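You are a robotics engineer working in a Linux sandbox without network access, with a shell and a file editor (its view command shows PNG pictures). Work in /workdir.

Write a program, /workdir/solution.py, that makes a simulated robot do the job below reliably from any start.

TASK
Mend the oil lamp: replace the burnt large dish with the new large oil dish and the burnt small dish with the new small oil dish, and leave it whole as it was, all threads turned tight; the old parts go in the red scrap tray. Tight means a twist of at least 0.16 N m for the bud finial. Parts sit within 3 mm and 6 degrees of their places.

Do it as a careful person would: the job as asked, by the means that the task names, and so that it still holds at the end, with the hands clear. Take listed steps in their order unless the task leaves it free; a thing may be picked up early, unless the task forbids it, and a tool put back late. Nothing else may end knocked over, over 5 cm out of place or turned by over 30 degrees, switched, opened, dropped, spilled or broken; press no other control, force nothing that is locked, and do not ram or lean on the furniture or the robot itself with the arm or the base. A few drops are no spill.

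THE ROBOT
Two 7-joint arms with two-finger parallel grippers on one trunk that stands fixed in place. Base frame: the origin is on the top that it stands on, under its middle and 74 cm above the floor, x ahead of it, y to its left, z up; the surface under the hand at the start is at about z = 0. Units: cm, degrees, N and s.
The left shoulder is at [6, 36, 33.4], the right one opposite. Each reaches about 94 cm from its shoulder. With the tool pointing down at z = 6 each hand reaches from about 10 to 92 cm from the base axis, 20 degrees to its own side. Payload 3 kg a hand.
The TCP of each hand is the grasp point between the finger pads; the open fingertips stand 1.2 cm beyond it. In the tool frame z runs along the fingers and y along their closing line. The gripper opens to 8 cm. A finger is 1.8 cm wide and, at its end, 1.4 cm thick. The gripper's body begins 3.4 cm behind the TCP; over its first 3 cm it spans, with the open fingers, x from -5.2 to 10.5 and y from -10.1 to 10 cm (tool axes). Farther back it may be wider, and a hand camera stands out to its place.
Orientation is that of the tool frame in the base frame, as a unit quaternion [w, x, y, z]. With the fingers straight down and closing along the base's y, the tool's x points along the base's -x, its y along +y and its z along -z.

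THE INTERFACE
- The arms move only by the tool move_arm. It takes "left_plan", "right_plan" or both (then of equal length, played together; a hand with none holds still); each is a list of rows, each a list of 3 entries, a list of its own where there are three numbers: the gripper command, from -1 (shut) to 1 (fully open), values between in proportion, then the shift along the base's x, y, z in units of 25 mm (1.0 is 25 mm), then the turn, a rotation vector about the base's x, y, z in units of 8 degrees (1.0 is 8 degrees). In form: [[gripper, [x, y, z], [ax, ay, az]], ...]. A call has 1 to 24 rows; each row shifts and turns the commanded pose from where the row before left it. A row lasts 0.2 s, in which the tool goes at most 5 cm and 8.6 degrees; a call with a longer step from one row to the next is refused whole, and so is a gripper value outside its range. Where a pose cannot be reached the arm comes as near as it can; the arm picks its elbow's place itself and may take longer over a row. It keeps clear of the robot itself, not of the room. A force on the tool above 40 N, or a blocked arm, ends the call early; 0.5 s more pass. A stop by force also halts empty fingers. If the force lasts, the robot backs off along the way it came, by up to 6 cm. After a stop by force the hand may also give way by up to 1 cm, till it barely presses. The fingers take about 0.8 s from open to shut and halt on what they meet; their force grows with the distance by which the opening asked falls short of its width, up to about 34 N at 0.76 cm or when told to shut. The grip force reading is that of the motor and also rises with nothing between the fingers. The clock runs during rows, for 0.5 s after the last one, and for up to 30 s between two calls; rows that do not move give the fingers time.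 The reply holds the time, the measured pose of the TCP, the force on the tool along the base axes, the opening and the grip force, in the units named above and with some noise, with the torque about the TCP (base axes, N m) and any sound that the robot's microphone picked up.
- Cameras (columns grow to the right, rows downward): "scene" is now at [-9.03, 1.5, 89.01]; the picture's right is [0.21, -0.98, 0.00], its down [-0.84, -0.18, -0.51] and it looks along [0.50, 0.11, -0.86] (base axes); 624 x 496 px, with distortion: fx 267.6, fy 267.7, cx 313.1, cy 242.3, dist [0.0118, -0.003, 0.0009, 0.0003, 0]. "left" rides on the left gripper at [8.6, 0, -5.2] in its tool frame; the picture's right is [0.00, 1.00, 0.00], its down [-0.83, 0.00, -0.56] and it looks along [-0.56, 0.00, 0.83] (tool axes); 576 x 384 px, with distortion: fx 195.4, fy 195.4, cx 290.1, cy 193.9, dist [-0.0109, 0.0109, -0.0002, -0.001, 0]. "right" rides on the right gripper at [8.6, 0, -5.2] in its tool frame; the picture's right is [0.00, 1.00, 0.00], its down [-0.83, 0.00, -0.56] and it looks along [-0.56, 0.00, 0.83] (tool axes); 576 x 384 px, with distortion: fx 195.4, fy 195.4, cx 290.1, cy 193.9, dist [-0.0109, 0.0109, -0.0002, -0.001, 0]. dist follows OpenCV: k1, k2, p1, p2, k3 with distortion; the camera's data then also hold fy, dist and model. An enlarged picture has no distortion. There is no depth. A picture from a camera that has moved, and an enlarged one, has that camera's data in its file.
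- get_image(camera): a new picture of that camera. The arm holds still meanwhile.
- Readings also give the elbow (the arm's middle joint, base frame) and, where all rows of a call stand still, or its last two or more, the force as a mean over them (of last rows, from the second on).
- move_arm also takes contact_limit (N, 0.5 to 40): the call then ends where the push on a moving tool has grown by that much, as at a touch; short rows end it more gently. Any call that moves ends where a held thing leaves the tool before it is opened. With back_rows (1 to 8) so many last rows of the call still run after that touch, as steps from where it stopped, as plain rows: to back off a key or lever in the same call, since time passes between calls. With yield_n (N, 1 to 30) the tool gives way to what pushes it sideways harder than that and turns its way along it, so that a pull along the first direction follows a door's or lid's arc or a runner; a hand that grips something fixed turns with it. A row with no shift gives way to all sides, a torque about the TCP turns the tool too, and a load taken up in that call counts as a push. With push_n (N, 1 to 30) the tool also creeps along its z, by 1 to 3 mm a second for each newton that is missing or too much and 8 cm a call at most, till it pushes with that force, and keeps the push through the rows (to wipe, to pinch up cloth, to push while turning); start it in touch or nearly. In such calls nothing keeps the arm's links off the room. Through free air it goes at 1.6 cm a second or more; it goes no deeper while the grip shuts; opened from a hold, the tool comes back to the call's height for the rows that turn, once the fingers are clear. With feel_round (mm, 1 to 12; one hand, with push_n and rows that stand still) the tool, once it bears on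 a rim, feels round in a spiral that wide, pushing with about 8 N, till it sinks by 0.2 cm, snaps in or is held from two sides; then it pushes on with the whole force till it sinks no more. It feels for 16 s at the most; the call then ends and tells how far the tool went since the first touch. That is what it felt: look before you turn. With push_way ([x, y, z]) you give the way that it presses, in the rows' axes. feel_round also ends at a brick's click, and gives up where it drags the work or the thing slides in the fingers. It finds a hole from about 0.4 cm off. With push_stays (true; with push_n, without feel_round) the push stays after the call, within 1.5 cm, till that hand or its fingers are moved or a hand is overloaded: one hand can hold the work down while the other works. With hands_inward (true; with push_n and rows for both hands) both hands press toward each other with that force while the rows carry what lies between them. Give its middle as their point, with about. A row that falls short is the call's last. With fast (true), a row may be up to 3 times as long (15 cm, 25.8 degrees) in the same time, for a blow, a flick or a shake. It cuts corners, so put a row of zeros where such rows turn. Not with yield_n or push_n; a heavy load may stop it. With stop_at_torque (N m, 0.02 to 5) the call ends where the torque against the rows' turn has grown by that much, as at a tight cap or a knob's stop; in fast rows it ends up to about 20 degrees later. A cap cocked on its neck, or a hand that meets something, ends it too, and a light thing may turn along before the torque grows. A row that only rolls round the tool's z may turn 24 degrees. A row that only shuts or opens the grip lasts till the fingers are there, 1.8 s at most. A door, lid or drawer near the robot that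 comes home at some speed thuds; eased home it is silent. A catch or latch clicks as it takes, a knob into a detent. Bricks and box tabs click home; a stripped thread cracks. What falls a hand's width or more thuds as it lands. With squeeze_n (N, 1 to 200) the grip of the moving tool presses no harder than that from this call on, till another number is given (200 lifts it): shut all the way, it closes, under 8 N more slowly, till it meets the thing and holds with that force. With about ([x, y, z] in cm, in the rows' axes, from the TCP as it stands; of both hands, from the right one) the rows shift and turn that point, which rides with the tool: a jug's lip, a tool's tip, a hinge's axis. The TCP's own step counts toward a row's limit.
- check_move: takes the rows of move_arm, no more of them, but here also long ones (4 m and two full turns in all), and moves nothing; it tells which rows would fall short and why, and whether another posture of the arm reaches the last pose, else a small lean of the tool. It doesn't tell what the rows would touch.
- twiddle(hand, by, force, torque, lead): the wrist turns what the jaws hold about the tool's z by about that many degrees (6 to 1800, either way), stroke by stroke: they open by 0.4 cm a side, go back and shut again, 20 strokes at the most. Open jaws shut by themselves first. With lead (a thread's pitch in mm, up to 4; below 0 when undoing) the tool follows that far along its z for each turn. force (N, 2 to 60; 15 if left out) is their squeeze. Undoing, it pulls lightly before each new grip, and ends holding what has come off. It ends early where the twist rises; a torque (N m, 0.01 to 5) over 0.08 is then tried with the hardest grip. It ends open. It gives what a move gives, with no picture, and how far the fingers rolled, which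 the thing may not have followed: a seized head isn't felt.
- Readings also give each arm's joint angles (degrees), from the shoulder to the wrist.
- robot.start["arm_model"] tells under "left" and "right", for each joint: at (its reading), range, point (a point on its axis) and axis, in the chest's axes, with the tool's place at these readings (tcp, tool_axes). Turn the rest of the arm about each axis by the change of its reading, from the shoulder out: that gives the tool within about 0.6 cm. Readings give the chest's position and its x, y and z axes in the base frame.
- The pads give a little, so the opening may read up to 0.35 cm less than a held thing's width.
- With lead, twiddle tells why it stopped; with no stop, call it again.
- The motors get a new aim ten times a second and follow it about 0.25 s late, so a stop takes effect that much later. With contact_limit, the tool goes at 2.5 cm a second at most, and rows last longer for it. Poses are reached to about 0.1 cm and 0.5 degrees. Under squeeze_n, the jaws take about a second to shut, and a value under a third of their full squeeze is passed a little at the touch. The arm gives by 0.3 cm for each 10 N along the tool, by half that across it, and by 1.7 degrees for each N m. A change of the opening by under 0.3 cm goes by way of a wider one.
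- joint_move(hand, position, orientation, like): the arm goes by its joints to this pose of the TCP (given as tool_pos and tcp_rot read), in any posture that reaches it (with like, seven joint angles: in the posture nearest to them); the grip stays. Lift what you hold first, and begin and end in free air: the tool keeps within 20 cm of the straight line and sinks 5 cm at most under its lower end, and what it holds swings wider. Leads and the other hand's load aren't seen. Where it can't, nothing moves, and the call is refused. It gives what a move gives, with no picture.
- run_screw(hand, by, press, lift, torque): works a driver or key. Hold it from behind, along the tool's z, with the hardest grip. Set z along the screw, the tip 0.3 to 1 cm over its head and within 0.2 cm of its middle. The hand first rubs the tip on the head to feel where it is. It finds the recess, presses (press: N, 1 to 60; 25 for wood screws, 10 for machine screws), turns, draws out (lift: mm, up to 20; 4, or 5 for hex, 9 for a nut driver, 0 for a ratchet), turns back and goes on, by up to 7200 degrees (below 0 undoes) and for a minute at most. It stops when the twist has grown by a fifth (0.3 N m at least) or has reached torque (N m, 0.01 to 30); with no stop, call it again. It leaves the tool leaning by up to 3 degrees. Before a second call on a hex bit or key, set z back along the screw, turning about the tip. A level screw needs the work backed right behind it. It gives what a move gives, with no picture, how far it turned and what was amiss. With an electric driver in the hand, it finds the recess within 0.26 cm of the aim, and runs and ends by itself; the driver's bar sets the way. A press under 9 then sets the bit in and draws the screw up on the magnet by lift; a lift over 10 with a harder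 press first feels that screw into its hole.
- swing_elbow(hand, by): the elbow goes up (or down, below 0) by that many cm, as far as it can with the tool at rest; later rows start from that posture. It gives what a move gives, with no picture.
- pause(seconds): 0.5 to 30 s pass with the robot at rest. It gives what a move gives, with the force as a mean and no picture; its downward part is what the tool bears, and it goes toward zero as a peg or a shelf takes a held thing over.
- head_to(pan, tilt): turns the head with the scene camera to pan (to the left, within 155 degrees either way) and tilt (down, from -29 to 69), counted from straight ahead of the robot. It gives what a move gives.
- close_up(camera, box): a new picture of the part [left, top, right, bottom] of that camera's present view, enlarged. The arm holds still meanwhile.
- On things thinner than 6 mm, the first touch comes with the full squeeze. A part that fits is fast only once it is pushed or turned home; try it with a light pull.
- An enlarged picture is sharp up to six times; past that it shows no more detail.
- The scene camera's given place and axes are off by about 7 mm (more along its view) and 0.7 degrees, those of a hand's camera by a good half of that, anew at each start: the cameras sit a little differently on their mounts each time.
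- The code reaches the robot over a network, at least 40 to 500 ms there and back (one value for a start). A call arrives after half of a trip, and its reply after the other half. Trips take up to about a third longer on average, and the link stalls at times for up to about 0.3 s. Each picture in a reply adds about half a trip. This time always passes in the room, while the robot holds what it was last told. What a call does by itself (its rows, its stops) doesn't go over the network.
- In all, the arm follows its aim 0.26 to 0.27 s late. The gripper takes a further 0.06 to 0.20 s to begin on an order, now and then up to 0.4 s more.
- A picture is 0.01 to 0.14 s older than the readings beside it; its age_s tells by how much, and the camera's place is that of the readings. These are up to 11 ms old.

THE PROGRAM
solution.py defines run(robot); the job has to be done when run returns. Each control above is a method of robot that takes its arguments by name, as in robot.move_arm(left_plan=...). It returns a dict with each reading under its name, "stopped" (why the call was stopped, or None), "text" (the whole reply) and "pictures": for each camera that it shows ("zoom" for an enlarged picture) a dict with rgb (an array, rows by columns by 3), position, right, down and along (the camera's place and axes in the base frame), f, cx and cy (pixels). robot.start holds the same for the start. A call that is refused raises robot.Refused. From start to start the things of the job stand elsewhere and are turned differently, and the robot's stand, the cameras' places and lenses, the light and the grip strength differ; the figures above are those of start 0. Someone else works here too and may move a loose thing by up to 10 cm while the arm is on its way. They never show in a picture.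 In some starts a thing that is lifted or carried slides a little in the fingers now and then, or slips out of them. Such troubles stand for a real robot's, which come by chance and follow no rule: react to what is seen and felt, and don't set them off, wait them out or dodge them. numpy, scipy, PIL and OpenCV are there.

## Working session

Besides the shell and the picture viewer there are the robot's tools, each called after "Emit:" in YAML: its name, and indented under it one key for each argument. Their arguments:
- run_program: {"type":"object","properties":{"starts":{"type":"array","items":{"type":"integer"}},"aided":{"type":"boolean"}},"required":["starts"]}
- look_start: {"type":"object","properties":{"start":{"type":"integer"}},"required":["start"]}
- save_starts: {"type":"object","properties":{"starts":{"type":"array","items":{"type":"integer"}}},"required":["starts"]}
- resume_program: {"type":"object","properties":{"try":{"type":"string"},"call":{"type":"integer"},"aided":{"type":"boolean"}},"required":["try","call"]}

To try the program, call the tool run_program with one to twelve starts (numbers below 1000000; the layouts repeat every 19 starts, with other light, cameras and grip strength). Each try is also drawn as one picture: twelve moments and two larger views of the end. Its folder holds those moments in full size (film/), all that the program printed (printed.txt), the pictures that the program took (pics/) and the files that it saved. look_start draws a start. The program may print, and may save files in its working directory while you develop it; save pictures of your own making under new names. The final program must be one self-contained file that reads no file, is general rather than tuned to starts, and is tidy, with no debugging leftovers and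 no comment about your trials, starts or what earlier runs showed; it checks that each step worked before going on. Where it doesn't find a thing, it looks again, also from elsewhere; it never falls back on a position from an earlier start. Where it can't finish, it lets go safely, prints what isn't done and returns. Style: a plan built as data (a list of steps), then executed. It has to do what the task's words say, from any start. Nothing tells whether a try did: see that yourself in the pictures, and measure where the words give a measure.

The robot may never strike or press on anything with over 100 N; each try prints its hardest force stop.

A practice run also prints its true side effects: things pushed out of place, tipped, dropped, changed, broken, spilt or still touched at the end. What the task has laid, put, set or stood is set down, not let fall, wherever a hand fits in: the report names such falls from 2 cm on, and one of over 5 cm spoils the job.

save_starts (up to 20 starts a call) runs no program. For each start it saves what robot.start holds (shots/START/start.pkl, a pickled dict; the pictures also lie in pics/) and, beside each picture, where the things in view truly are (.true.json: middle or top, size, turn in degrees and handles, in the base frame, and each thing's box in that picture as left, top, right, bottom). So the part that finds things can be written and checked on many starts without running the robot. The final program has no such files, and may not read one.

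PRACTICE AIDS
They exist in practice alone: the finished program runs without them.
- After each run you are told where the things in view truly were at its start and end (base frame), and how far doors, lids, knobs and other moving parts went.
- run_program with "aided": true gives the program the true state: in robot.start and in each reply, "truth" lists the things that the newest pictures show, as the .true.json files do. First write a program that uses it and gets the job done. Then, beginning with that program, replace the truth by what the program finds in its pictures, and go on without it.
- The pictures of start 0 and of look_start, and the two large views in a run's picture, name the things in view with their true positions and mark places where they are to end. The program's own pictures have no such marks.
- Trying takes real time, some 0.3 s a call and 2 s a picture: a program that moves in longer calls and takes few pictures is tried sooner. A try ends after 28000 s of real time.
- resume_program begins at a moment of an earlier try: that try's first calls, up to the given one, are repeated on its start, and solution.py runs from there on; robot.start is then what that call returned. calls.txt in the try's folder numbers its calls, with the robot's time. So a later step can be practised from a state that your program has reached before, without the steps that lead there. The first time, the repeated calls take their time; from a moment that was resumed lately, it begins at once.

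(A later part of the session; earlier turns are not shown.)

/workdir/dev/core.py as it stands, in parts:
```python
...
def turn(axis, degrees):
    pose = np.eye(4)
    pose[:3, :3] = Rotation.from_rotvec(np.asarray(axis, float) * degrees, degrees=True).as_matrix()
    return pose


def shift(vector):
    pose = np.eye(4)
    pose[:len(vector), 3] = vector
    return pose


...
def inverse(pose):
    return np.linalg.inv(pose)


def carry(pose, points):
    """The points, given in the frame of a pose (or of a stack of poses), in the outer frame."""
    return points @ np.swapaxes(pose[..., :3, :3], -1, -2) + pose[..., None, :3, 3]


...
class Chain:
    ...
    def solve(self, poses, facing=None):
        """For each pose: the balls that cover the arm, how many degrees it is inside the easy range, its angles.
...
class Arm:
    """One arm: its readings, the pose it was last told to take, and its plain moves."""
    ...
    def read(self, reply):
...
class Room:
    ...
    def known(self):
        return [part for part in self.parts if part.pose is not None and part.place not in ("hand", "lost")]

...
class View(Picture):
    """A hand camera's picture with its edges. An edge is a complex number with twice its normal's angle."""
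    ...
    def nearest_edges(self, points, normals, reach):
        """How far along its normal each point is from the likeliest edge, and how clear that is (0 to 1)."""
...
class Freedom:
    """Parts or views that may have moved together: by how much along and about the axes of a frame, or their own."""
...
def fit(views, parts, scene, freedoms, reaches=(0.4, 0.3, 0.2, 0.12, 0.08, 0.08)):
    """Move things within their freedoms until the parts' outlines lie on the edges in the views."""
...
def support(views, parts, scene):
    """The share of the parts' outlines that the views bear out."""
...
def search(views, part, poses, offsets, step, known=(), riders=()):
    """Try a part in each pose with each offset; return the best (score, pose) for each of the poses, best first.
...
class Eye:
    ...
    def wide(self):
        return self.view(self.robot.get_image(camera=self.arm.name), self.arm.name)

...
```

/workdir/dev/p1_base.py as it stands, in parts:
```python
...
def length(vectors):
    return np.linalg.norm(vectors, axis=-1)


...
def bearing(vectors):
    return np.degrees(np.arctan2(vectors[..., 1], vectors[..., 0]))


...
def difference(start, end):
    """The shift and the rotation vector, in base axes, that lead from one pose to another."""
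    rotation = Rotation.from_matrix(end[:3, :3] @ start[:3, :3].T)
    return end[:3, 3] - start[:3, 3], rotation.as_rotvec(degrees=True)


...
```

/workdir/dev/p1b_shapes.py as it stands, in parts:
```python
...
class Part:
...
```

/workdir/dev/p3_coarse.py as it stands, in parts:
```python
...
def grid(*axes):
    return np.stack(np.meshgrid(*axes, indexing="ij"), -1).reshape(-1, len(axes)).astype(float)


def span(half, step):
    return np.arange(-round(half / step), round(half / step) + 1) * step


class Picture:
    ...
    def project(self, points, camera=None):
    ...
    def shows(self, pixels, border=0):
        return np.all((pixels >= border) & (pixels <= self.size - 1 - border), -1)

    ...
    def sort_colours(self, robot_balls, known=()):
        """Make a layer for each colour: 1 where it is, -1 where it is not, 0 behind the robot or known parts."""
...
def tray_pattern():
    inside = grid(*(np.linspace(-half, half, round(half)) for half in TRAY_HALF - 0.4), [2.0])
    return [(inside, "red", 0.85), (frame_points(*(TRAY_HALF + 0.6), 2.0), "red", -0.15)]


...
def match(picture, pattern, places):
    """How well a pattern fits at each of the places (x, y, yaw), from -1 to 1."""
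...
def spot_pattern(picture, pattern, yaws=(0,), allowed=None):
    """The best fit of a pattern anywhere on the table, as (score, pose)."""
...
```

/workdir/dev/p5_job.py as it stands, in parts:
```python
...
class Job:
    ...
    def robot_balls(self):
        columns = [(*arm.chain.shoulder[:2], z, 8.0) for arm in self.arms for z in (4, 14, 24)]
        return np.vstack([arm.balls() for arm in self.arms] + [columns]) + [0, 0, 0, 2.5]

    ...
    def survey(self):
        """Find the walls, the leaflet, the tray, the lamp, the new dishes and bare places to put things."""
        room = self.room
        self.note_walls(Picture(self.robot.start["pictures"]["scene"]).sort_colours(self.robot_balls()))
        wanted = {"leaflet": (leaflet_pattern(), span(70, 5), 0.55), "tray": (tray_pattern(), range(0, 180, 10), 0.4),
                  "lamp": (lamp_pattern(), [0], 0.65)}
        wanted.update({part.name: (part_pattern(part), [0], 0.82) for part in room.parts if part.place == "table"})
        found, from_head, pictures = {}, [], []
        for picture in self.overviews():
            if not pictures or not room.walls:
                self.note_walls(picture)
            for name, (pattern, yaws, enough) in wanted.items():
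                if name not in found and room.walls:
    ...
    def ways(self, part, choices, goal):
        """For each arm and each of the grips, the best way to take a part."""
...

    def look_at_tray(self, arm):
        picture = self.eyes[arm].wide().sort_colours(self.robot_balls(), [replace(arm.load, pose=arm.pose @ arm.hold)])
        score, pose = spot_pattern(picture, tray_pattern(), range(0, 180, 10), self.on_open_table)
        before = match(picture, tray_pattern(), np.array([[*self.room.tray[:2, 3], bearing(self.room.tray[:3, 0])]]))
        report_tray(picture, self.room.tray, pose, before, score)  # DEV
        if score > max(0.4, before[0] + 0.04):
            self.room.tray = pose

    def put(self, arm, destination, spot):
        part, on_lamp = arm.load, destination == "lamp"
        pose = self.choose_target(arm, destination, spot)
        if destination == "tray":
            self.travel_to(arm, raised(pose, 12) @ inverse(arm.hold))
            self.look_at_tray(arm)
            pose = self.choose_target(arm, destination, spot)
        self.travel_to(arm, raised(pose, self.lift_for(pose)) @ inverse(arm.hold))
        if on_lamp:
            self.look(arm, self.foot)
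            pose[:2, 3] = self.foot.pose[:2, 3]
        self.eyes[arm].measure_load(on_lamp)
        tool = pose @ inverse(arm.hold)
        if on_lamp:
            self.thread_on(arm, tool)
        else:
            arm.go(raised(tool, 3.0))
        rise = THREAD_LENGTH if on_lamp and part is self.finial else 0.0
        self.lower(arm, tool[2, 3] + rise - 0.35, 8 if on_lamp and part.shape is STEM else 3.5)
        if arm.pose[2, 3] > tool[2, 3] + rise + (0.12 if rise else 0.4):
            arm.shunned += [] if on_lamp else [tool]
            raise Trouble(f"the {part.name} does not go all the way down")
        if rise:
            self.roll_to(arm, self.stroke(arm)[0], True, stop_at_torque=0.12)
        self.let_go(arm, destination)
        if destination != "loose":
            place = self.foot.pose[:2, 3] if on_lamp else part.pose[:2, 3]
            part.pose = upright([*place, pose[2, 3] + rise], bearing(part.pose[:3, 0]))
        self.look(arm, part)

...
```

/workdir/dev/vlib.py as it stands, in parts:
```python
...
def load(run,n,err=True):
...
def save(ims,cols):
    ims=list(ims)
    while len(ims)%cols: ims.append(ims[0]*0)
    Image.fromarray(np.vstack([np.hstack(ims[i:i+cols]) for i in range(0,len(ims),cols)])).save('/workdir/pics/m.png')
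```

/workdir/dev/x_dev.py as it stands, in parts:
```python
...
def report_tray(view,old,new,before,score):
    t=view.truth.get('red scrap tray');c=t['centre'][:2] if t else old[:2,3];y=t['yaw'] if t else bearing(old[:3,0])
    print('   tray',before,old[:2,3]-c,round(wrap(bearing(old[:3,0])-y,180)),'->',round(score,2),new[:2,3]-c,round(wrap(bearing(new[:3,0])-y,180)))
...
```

View /workdir/pics/m.png

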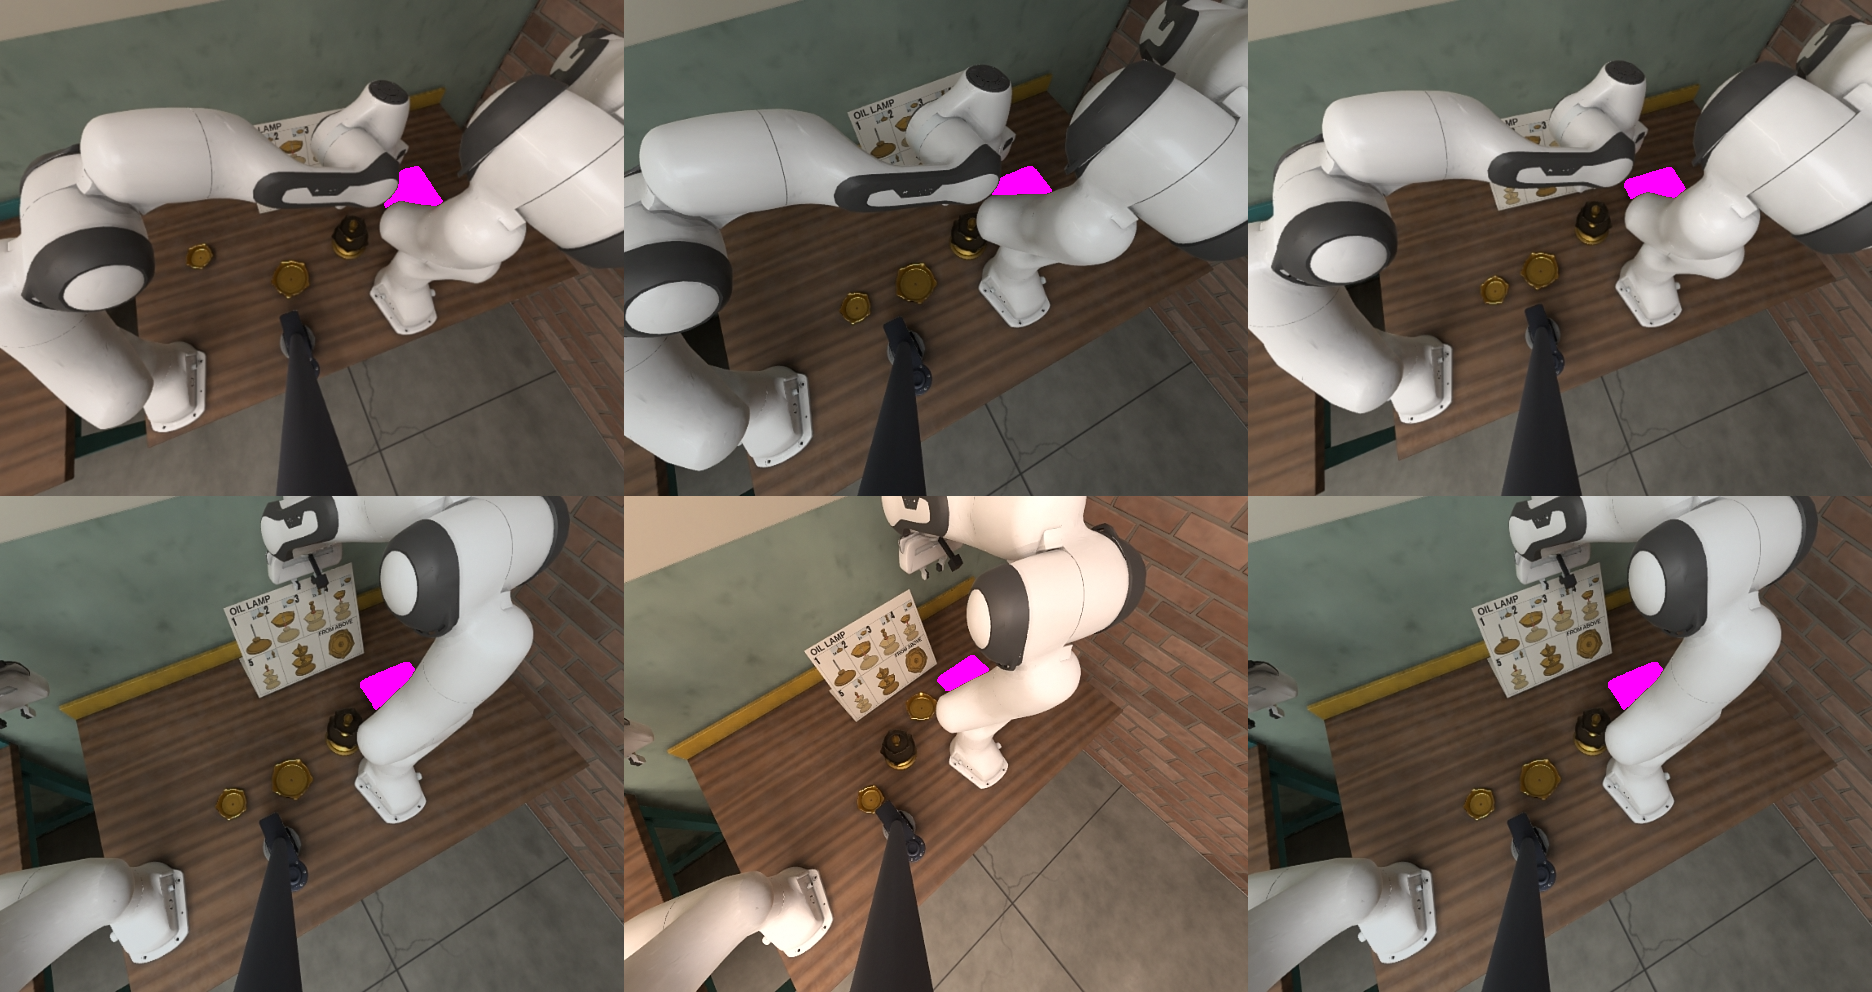

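```bash
cd /workdir && python3 - <<'E'
p='dev/p5_job.py';s=open(p).read()
s=s.replace('(tray_pattern(), range(0, 180, 10), 0.4)','(tray_pattern(), range(0, 180, 10), 0.62)')
a=s.index('    def look_at_tray');b=s.index('    def put(')
s=s[:a]+'''    def look_at_tray(self, arm):
        arm.load.pose = arm.pose @ arm.hold
        picture = self.eyes[arm].wide().sort_colours(self.robot_balls(), self.room.known() + [arm.load])
        place, yaw = self.room.tray[:3, 3], bearing(self.room.tray[:3, 0])
        score, pose = spot_pattern(picture, tray_pattern(), yaw + span(20, 10), lambda at: length(at - place) < 14)
        before = match(picture, tray_pattern(), np.array([[*place[:2], yaw]]))[0]
        report_tray(picture, self.room.tray, pose, before, score)  # DEV
        if score > max(0.3, before + 0.03):
            self.room.tray = pose

'''+s[b:]
open(p,'w').write(s)
E
grep -A1 "camera " runs/017*/log.txt | cut -c1-170; python3 -c "
import pickle,numpy as np
exec(open('dev/p1_base.py').read());np.set_printoptions(suppress=True,precision=2)
for k,v in pickle.load(open('dev/cam016.pkl','rb')).items(): print(k,*difference(np.eye(4),v))"
```

```text
runs/017_start0/log.txt:   camera right [0.24 0.11 0.57] [ 0.24  0.03 -0.18] [0.85, 0.85, 0.84, 0.9]
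runs/017_start0/log.txt-   v2 finial lamp sup 0.85 0.82 err [-0.04 -0.02  0.  ] lean 0.0/0
--
runs/017_start0/log.txt:   camera left [ 0.01 -0.22  0.38] [ 0.01 -0.01 -0.03] [0.93, 0.92, 0.88, 0.87]
runs/017_start0/log.txt-   v20 stem lamp sup 0.93 0.96 err [-0.01 -0.04 -0.  ] lean 0.0/0
--
runs/017_start0/log.txt:   camera right [-0.01  0.01  0.04] [ 0.08  0.01 -0.05] [0.82, 0.85, 0.87, 0.86]
runs/017_start0/log.txt-   v69 new small dish lamp sup 0.82 0.81 err [ 0.05 -0.03  0.  ] lean 0.0/0
--
runs/017_start12/log.txt:   camera left [-0.4  -0.17  0.86] [-0.03 -0.37  0.08] [0.81, 0.85, 0.91, 0.8]
runs/017_start12/log.txt-   v1 finial lamp sup 0.81 0.83 err [-0.01 -0.   -0.  ] lean 0.0/0
--
runs/017_start16/log.txt:   camera left [-0.17 -0.07  0.16] [ 0.1   0.26 -0.28] [0.84, 0.82, 0.87, 0.87]
runs/017_start16/log.txt-   v1 finial lamp sup 0.84 0.86 err [0.05 0.12 0.  ] lean 0.0/0
--
runs/017_start16/log.txt:   camera right [ 0.3   0.25 -0.65] [ 0.03 -0.22 -0.28] [0.62, 0.75, 0.83, 0.58]
runs/017_start16/log.txt-   v13 burnt small dish table sup 0.62 0.62 err [ 0.13  0.04 -0.  ] lean 0.0/0
--
runs/017_start4/log.txt:   camera left [ 0.06 -0.44  0.4 ] [-0.03  0.34  0.09] [0.86, 0.85, 0.94, 0.87]
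runs/017_start4/log.txt-   v1 finial lamp sup 0.86 0.86 err [-0.09  0.02 -0.  ] lean 0.0/0
--
runs/017_start4/log.txt:   camera right [-0.09 -0.28 -0.07] [-0.06  0.21 -0.18] [0.87, 0.84, 0.8, 0.82]
runs/017_start4/log.txt-   v9 finial table sup 0.87 0.87 err [-0.05  0.02  0.  ] lean 0.0/0
--
runs/017_start5/log.txt:   camera left [0.17 0.14 1.04] [-0.08  0.08 -0.08] [0.83, 0.86, 0.9, 0.87]
runs/017_start5/log.txt-   v1 finial lamp sup 0.83 0.83 err [0.04 0.03 0.  ] lean 0.0/0
--
runs/017_start5/log.txt:   camera right [-0.11  0.31  0.65] [-0.12  0.18  0.06] [0.86, 0.83, 0.86, 0.83]
runs/017_start5/log.txt-   v9 finial table sup 0.86 0.86 err [-0.01 -0.03  0.  ] lean 0.0/0
--
runs/017_start9/log.txt:   camera left [-0.06  0.3   0.43] [-0.02 -0.12  0.35] [0.85, 0.83, 0.84, 0.84]
runs/017_start9/log.txt-   v1 finial lamp sup 0.85 0.81 err [ 0.01  0.01 -0.  ] lean 0.0/0
('016_start0', 'right') [0.23 0.07 0.59] [ 0.14  0.13 -0.12]
('016_start0', 'left') [-0.02 -0.27  0.37] [ 0.    0.1  -0.19]
('016_start12', 'right') [ 0.12  0.11 -0.63] [ 0.36  0.28 -0.26]
('016_start15', 'left') [ 0.13  0.24 -0.54] [ 0.23 -0.47  0.05]
('016_start15', 'right') [-0.16 -0.01  0.1 ] [0.02 0.12 0.33]
('016_start16', 'left') [-0.16 -0.1   0.17] [-0.01  0.33 -0.53]
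('016_start16', 'right') [ 0.42  0.   -0.55] [-0.34 -0.63 -0.05]
('016_start2', 'right') [ 0.35 -0.07  0.41] [-0.29  0.11 -0.19]
('016_start2', 'left') [-0.02  0.3  -0.  ] [0.1  0.03 0.21]
('016_start4', 'left') [ 0.23 -0.43  0.41] [-0.07 -0.2   0.87]
('016_start4', 'right') [ 0.05 -0.32 -0.05] [-0.09 -0.04 -0.18]
('016_start5', 'left') [0.16 0.12 1.01] [-0.17  0.05  0.24]
('016_start5', 'right') [0.02 0.19 0.63] [-0.37 -0.07  0.04]
('016_start9', 'left') [-0.07  0.31  0.42] [-0.02 -0.06  0.19]
```

```bash
cd /workdir && cat > /tmp/f.py <<'E'
exec(open('/workdir/dev/vlib.py').read())
ims=[]
for run in ('017_start9','017_start12','017_start0'):
    for f in sorted(glob.glob(f'runs/{run}/v*.pkl')):
        v,_=load(run,f[-7:-4])
        P=v.project(carry(v.tool,np.array([[.9,s*(v.opening/2+1),z] for s in (1,-1) for z in (1.2,-.8)])))
        if v.shows(P).all() and v.focal[0]>300: print(run[9:],f[-7:-4],v.d['hand'][0],round(v.focal[0]),v.opening,end=' | ')
im=np.array(Image.open('shots/9/pics/000_left.png').convert('RGB'))[240:384,150:430]
im2=np.array(Image.open('shots/5/pics/000_right.png').convert('RGB'))[240:384,150:430]
save([cv2.resize(i,None,fx=5,fy=5,interpolation=cv2.INTER_CUBIC) for i in (im,im2)],1)
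E
python3 /tmp/f.py
```

```text
9 006 l 408 2.42 | 9 007 l 416 2.42 | 9 010 l 372 0.34 | 9 012 l 376 0.34 | 9 015 l 435 2.58 | 9 016 l 437 2.58 | 9 031 l 437 2.57 | 9 033 l 440 2.57 | 9 038 l 380 0.37 | 9 040 l 376 0.37 | 9 044 l 401 2.44 | 9 046 l 409 2.44 | 12 006 l 404 2.41 | 12 007 l 402 2.41 | 12 010 l 363 0.34 | 12 012 l 360 0.34 | 12 015 l 410 2.75 | 12 016 l 414 2.72 | 12 030 l 407 2.55 | 12 032 l 405 2.55 | 12 037 l 372 0.35 | 12 048 l 368 0.34 | 12 050 l 368 0.34 | 12 054 l 403 2.44 | 12 056 l 402 2.41 | 12 071 l 365 0.35 | 12 073 l 361 0.3 | 0 003 r 320 4.0 | 0 007 r 397 2.44 | 0 008 r 401 2.44 | 0 011 r 370 0.32 | 0 017 r 370 0.33 | 0 019 r 361 0.33 | 0 029 l 392 0.33 | 0 031 l 394 0.33 | 0 034 l 432 2.57 | 0 035 l 433 2.57 | 0 038 l 304 0.3 | 0 040 l 304 0.3 | 0 042 l 307 0.28 | 0 046 l 300 0.33 | 0 058 l 435 2.57 | 0 060 l 435 2.57 | 0 064 l 390 0.32 | 0 066 l 384 0.32 | 0 074 r 394 2.42 | 0 076 r 395 2.42 | 
```

View /workdir/pics/m.png

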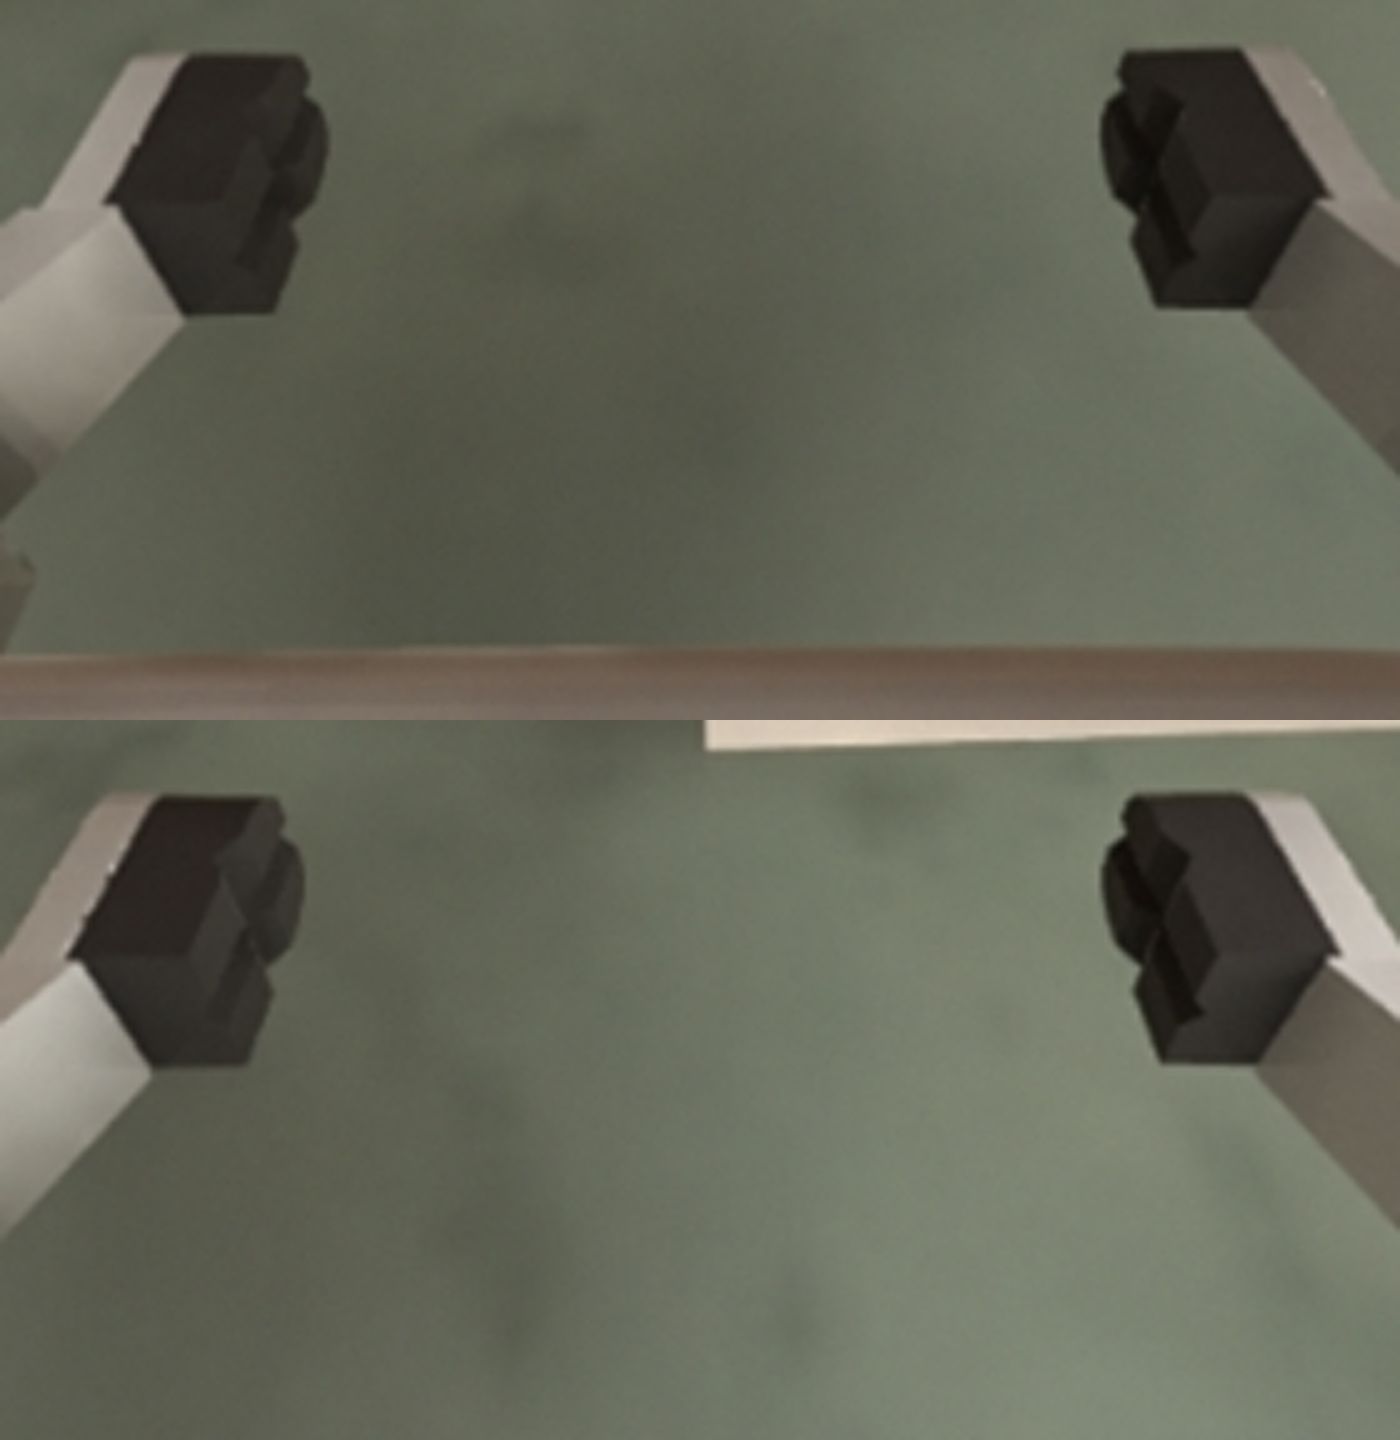

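```bash
cd /workdir && cat > /tmp/f.py <<'E'
exec(open('/workdir/dev/vlib.py').read())
REF={(0,'right'):([0.23,0.12,0.60],[0.28,0.04,-0.2]),(0,'left'):([0.01,-0.22,0.38],[0.01,-0.01,-0.03]),(12,'left'):([-0.4,-0.17,0.86],[-0.03,-0.37,0.08]),(16,'left'):([-0.17,-0.07,0.16],[0.1,0.26,-0.28]),(4,'left'):([0.06,-0.44,0.4],[-0.03,0.34,0.09]),(5,'left'):([0.17,0.14,1.04],[-0.08,0.08,-0.08]),(9,'left'):([-0.06,0.3,0.43],[-0.02,-0.12,0.35])}
def startview(i,h):
    class R: start=pickle.load(open(f'shots/{i}/start.pkl','rb'))
    a=Arm(R,h);return View(R.start['pictures'][h],a.pose,a.width)
if __name__=='__main__':
  ims=[]
  for (i,h),(t,r) in list(REF.items())[:6]:
    v=startview(i,h);v.pose=v.pose@shift(t)@turn(r,1)
    row=[]
    for s in (-1,1):
        w=v.opening/2
        c=np.rint(v.project(carry(v.tool,np.array([[0,s*(w+.6),.2]])))[0]).astype(int)-40
        im=cv2.resize(v.rgb[c[1]:c[1]+80,c[0]:c[0]+80].astype(np.uint8),None,fx=5,fy=5,interpolation=cv2.INTER_CUBIC)
        P=np.array([(.88,0,1.2),(.88,.9,1.2),(.88,1.4,1.2),(.88,1.4,-.6),(.88,.9,-.6),(.88,0,-.6),(-.88,0,-.6),(-.88,.9,-.6)])+[0,w,0]
        for x,y in (v.project(carry(v.tool,P*[1,s,1]))-c+.5)*5-.5: cv2.circle(im,(int(x*16),int(y*16)),40,(0,255,255),-1,cv2.LINE_AA,4)
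        ims.append(im)
  save(ims,4)
E
python3 /tmp/f.py
```

```text
(no output)
```

View /workdir/pics/m.png

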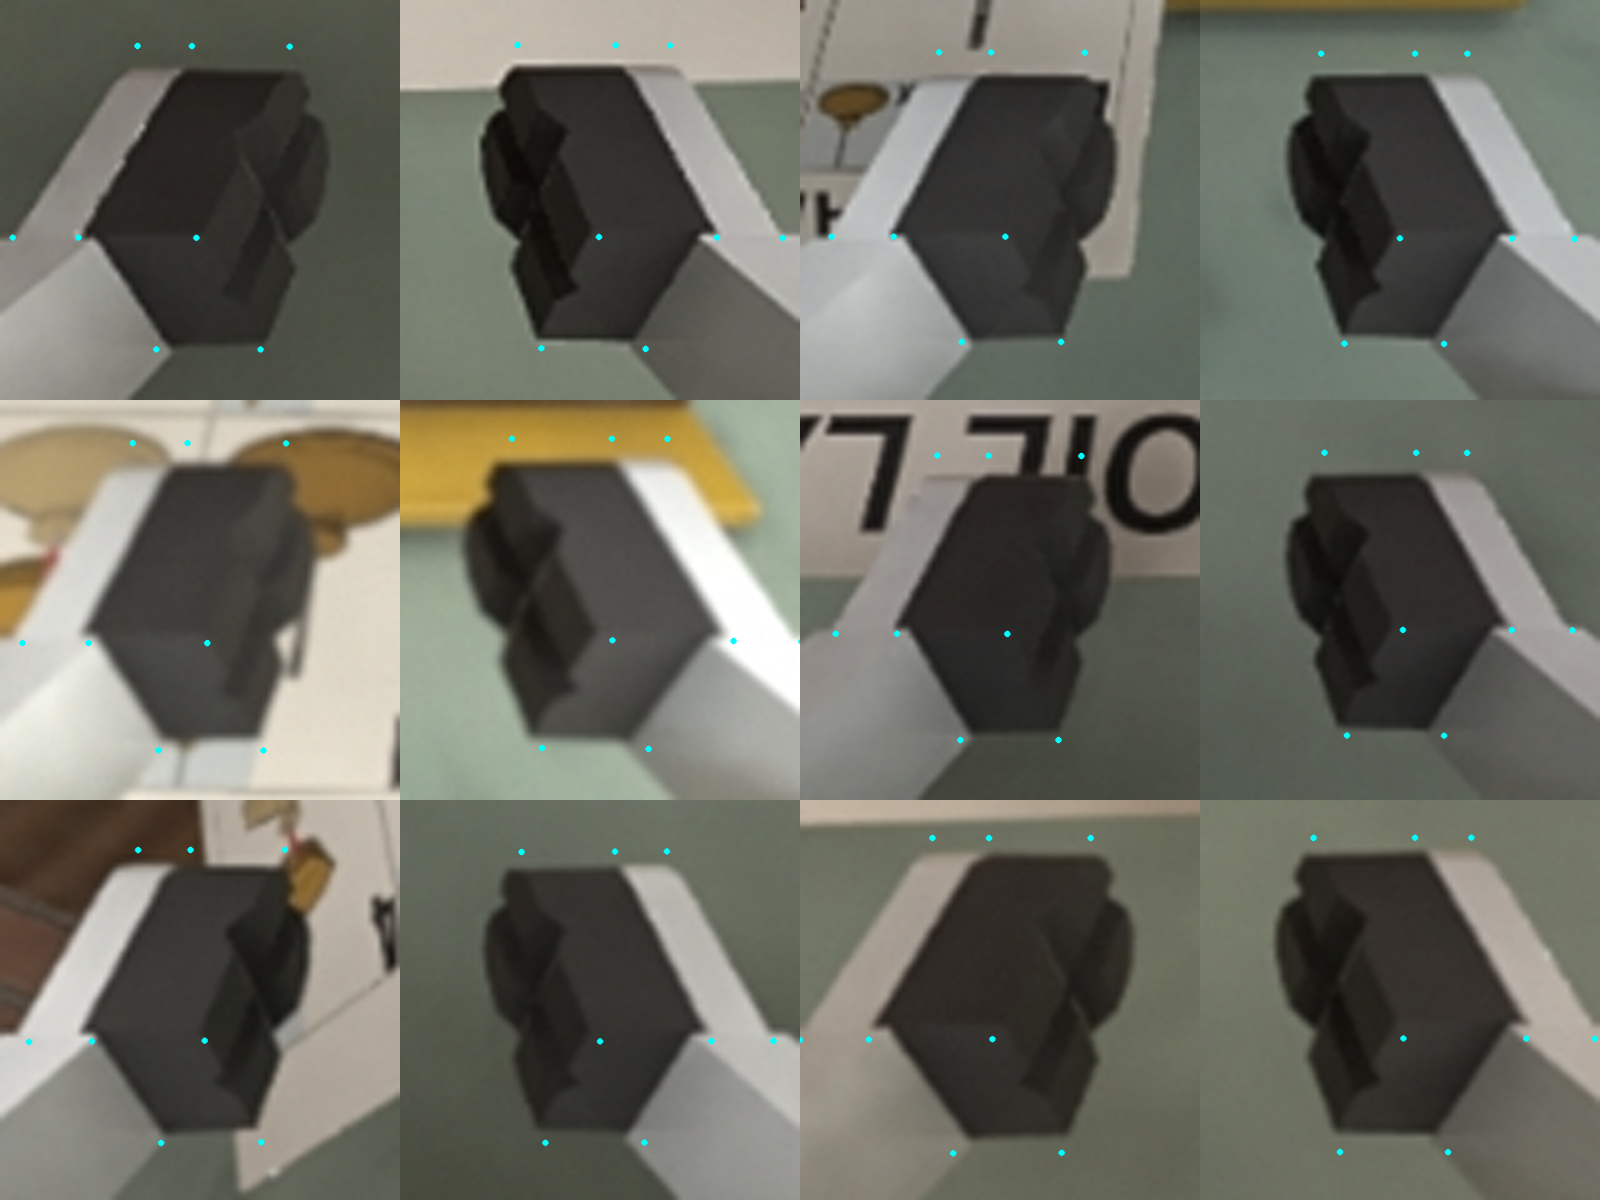

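```bash
cd /workdir && cat > /tmp/g.py <<'E'
__name__='x'
exec(open('/tmp/f.py').read())
class Pads:
    def __init__(self,lines,opening):
        ends=np.array(lines,float)+Y*opening/2
        ends=np.vstack([ends,ends*[1,-1,1]])
        self.middles=np.linspace(ends[:,0],ends[:,1],40,axis=1).reshape(-1,3)
        self.ways=np.repeat(ends[:,1]-ends[:,0],40,0)/40
    def edges(self,eye): return self.middles,self.ways,0*self.ways
    def hides(self,points,eye): return np.zeros(len(points),bool)
def lines(q):
    a,zt,zb,yb,yb2,yc,yc2,yo,yo2,yi=q
    return [[(a,.1,zt),(a,1.2,zt)],[(a,yb,zt-.15),(a,yb2,zb+.1)],[(a,yo,zt-.15),(a,yo2,zb+.1)],[(a-.15,yc,zb),(.15-a,yc2,zb)],[(-a,.65,zb),(-a,.1,zb)],[(-a,yi,zb+.1),(-a,yi,zb+.55)]]
q=np.array([.88,.93,-.55,.88,.87,.76,.76,1.37,1.36,0])
V=[]
for i in range(38):
    for h in ('left','right'):
        v=startview(i,h);v.key=(i,h);v.given=v.pose
        pads=Part('pads',Pads(lines(q),v.opening),0,'dark','hand',v.tool)
        off=grid(span(1.2,.15),span(1.2,.15),span(2.4,.3))@v.pose[:3,:3].T
        sc,pads.pose=search([v],pads,[v.tool],off,.15)[0]
        fit([v],[pads],None,[Freedom([pads],(.5,.5,.5,.25,.25,.25),v.pose)],(.15,.1,.1,.1))
        v.sup=support([v],[pads],None);v.sc=sc
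        v.pose=v.tool@inverse(pads.pose)@v.pose;V.append(v)
E=np.array([np.hstack(difference(np.eye(4),inverse(v.given)@v.pose)) for v in V])
print('sup',np.sort([v.sup for v in V])[:8],np.sort([v.sc for v in V])[:8],'mean',E.mean(0),'sd',E.std(0),'max',abs(E).max(0))
for v,e in zip(V,E):
    if v.key in REF: print(v.key,e,e-np.hstack(REF[v.key]))
# joint fit of geometry
def pts(v,q,e):
    P=Pads(lines(q),v.opening);cam=v.given@shift(e[:3])@turn(e[3:],1)
    return carry(v.tool,P.middles[2::5]),P.ways[2::5]@v.tool[:3,:3].T,cam
for it in range(3):
    H=np.eye(10)/.1**2;H[0,0]=1/.005**2;g=np.zeros(10);blocks=[];R=[]
    for v,e in zip(V,E):
        P,W,v.pose=pts(v,q,e);n=1j*np.exp(1j*np.angle((v.project(P+W)-v.project(P))@[1,1j]))
        m,c=v.nearest_edges(P,n,3);w=c**2/(1+(m/.7)**2)**2/.3**2/4;R.append(m)
        def f(q,e):
            P2,_,cam=pts(v,q,e);return (((v.project(P2,cam)-v.project(P))@[1,1j])/n).real
        A=np.array([f(q+d*1e-3,e)/1e-3 for d in np.eye(10)]).T;B=np.array([f(q,e+d*1e-3)/1e-3 for d in np.eye(6)]).T
        sd=np.array([.25,.25,.55,.25,.25,.25]);e0=np.zeros(6)
        if v.key in REF: sd=np.array([.06,.06,.06,.2,.2,.2]);e0=np.hstack(REF[v.key])
        D=B.T*w@B+np.diag(sd**-2);C=A.T*w@B;gb=B.T*w@m-(e-e0)/sd**2
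        H+=A.T*w@A-C@np.linalg.solve(D,C.T);g+=A.T*w@m-C@np.linalg.solve(D,gb);blocks.append((D,C,gb))
    dq=np.linalg.solve(H,g);q+=dq
    for k,(D,C,gb) in enumerate(blocks): E[k]+=np.linalg.solve(D,gb-C.T@dq)
    print(q.round(3).tolist(),np.median(abs(np.array(R))),E.mean(0),E.std(0))
print(np.sqrt(np.diag(np.linalg.inv(H))))
for v,e in zip(V,E):
    if v.key in REF or v.key in((16,'right'),(4,'right'),(5,'right')): print(v.key,e,e-np.hstack(REF.get(v.key,[0,0,0,0,0,0])))
print(np.round(lines(q),3).tolist())
E
OPENBLAS_NUM_THREADS=1 python3 /tmp/g.py
```

```text
sup [0.84 0.85 0.86 0.87 0.87 0.87 0.87 0.88] [0.37 0.39 0.42 0.43 0.43 0.43 0.43 0.44] mean [-0.    0.04  0.08 -0.    0.   -0.  ] sd [0.25 0.26 0.51 0.   0.04 0.09] max [0.7  0.66 1.18 0.01 0.14 0.27]
(0, 'left') [ 0.01 -0.19  0.49 -0.    0.02  0.04] [ 0.    0.03  0.11 -0.01  0.03  0.07]
(0, 'right') [0.25 0.1  0.67 0.   0.01 0.02] [ 0.02 -0.02  0.07 -0.28 -0.03  0.22]
(4, 'left') [ 0.18 -0.33  0.52  0.    0.05  0.09] [ 0.12  0.11  0.12  0.03 -0.29 -0.  ]
(5, 'left') [ 0.18  0.24  1.08 -0.01  0.02  0.03] [ 0.01  0.1   0.04  0.07 -0.06  0.11]
(9, 'left') [-0.07  0.38  0.48 -0.01  0.04  0.12] [-0.01  0.08  0.05  0.01  0.16 -0.23]
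(12, 'left') [-0.41 -0.12  0.93 -0.   -0.04 -0.06] [-0.01  0.05  0.07  0.03  0.33 -0.14]
(16, 'left') [-0.06 -0.06  0.22 -0.   -0.04 -0.11] [ 0.11  0.01  0.06 -0.1  -0.3   0.17]
[0.875, 0.965, -0.531, 0.915, 0.92, 0.825, 0.826, 1.417, 1.42, 0.003] 0.2963659680530206 [-0.01 -0.    0.01  0.    0.02 -0.01] [0.24 0.25 0.51 0.07 0.12 0.17]
[0.87, 0.978, -0.526, 0.921, 0.93, 0.834, 0.835, 1.426, 1.433, 0.001] 0.11685366009310288 [-0.01 -0.01  0.01  0.    0.02 -0.01] [0.24 0.25 0.51 0.07 0.13 0.2 ]
[0.865, 0.984, -0.526, 0.924, 0.934, 0.834, 0.835, 1.43, 1.437, -0.002] 0.10030594707788744 [-0.01 -0.01  0.01  0.    0.02 -0.01] [0.24 0.25 0.51 0.07 0.13 0.2 ]
[0.   0.02 0.02 0.01 0.01 0.01 0.01 0.01 0.01 0.01]
(0, 'left') [ 0.01 -0.23  0.41  0.05  0.07  0.07] [ 0.   -0.01  0.03  0.04  0.08  0.1 ]
(0, 'right') [ 0.23  0.09  0.59  0.32  0.13 -0.05] [-0.   -0.03 -0.01  0.04  0.09  0.15]
(4, 'left') [ 0.1  -0.4   0.46 -0.07  0.45  0.06] [ 0.04  0.04  0.06 -0.04  0.11 -0.03]
(4, 'right') [ 0.07 -0.24 -0.01  0.06  0.02 -0.11] [ 0.07 -0.24 -0.01  0.06  0.02 -0.11]
(5, 'left') [ 0.16  0.17  1.03 -0.18  0.12  0.01] [-0.01  0.03 -0.01 -0.1   0.04  0.09]
(5, 'right') [ 0.01  0.22  0.62 -0.07  0.05  0.04] [ 0.01  0.22  0.62 -0.07  0.05  0.04]
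(9, 'left') [-0.03  0.32  0.42 -0.08 -0.07  0.27] [ 0.03  0.02 -0.01 -0.06  0.05 -0.08]
(12, 'left') [-0.35 -0.17  0.86 -0.03 -0.37 -0.03] [ 0.05 -0.    0.    0.   -0.   -0.11]
(16, 'left') [-0.15 -0.09  0.14  0.12  0.28 -0.37] [ 0.02 -0.02 -0.02  0.02  0.02 -0.09]
(16, 'right') [ 0.26  0.03 -0.47 -0.05 -0.03 -0.25] [ 0.26  0.03 -0.47 -0.05 -0.03 -0.25]
[[[0.865, 0.1, 0.984], [0.865, 1.2, 0.984]], [[0.865, 0.924, 0.834], [0.865, 0.934, -0.426]], [[0.865, 1.43, 0.834], [0.865, 1.437, -0.426]], [[0.715, 0.834, -0.526], [-0.715, 0.835, -0.526]], [[-0.865, 0.65, -0.526], [-0.865, 0.1, -0.526]], [[-0.865, -0.002, -0.426], [-0.865, -0.002, 0.024]]]
```

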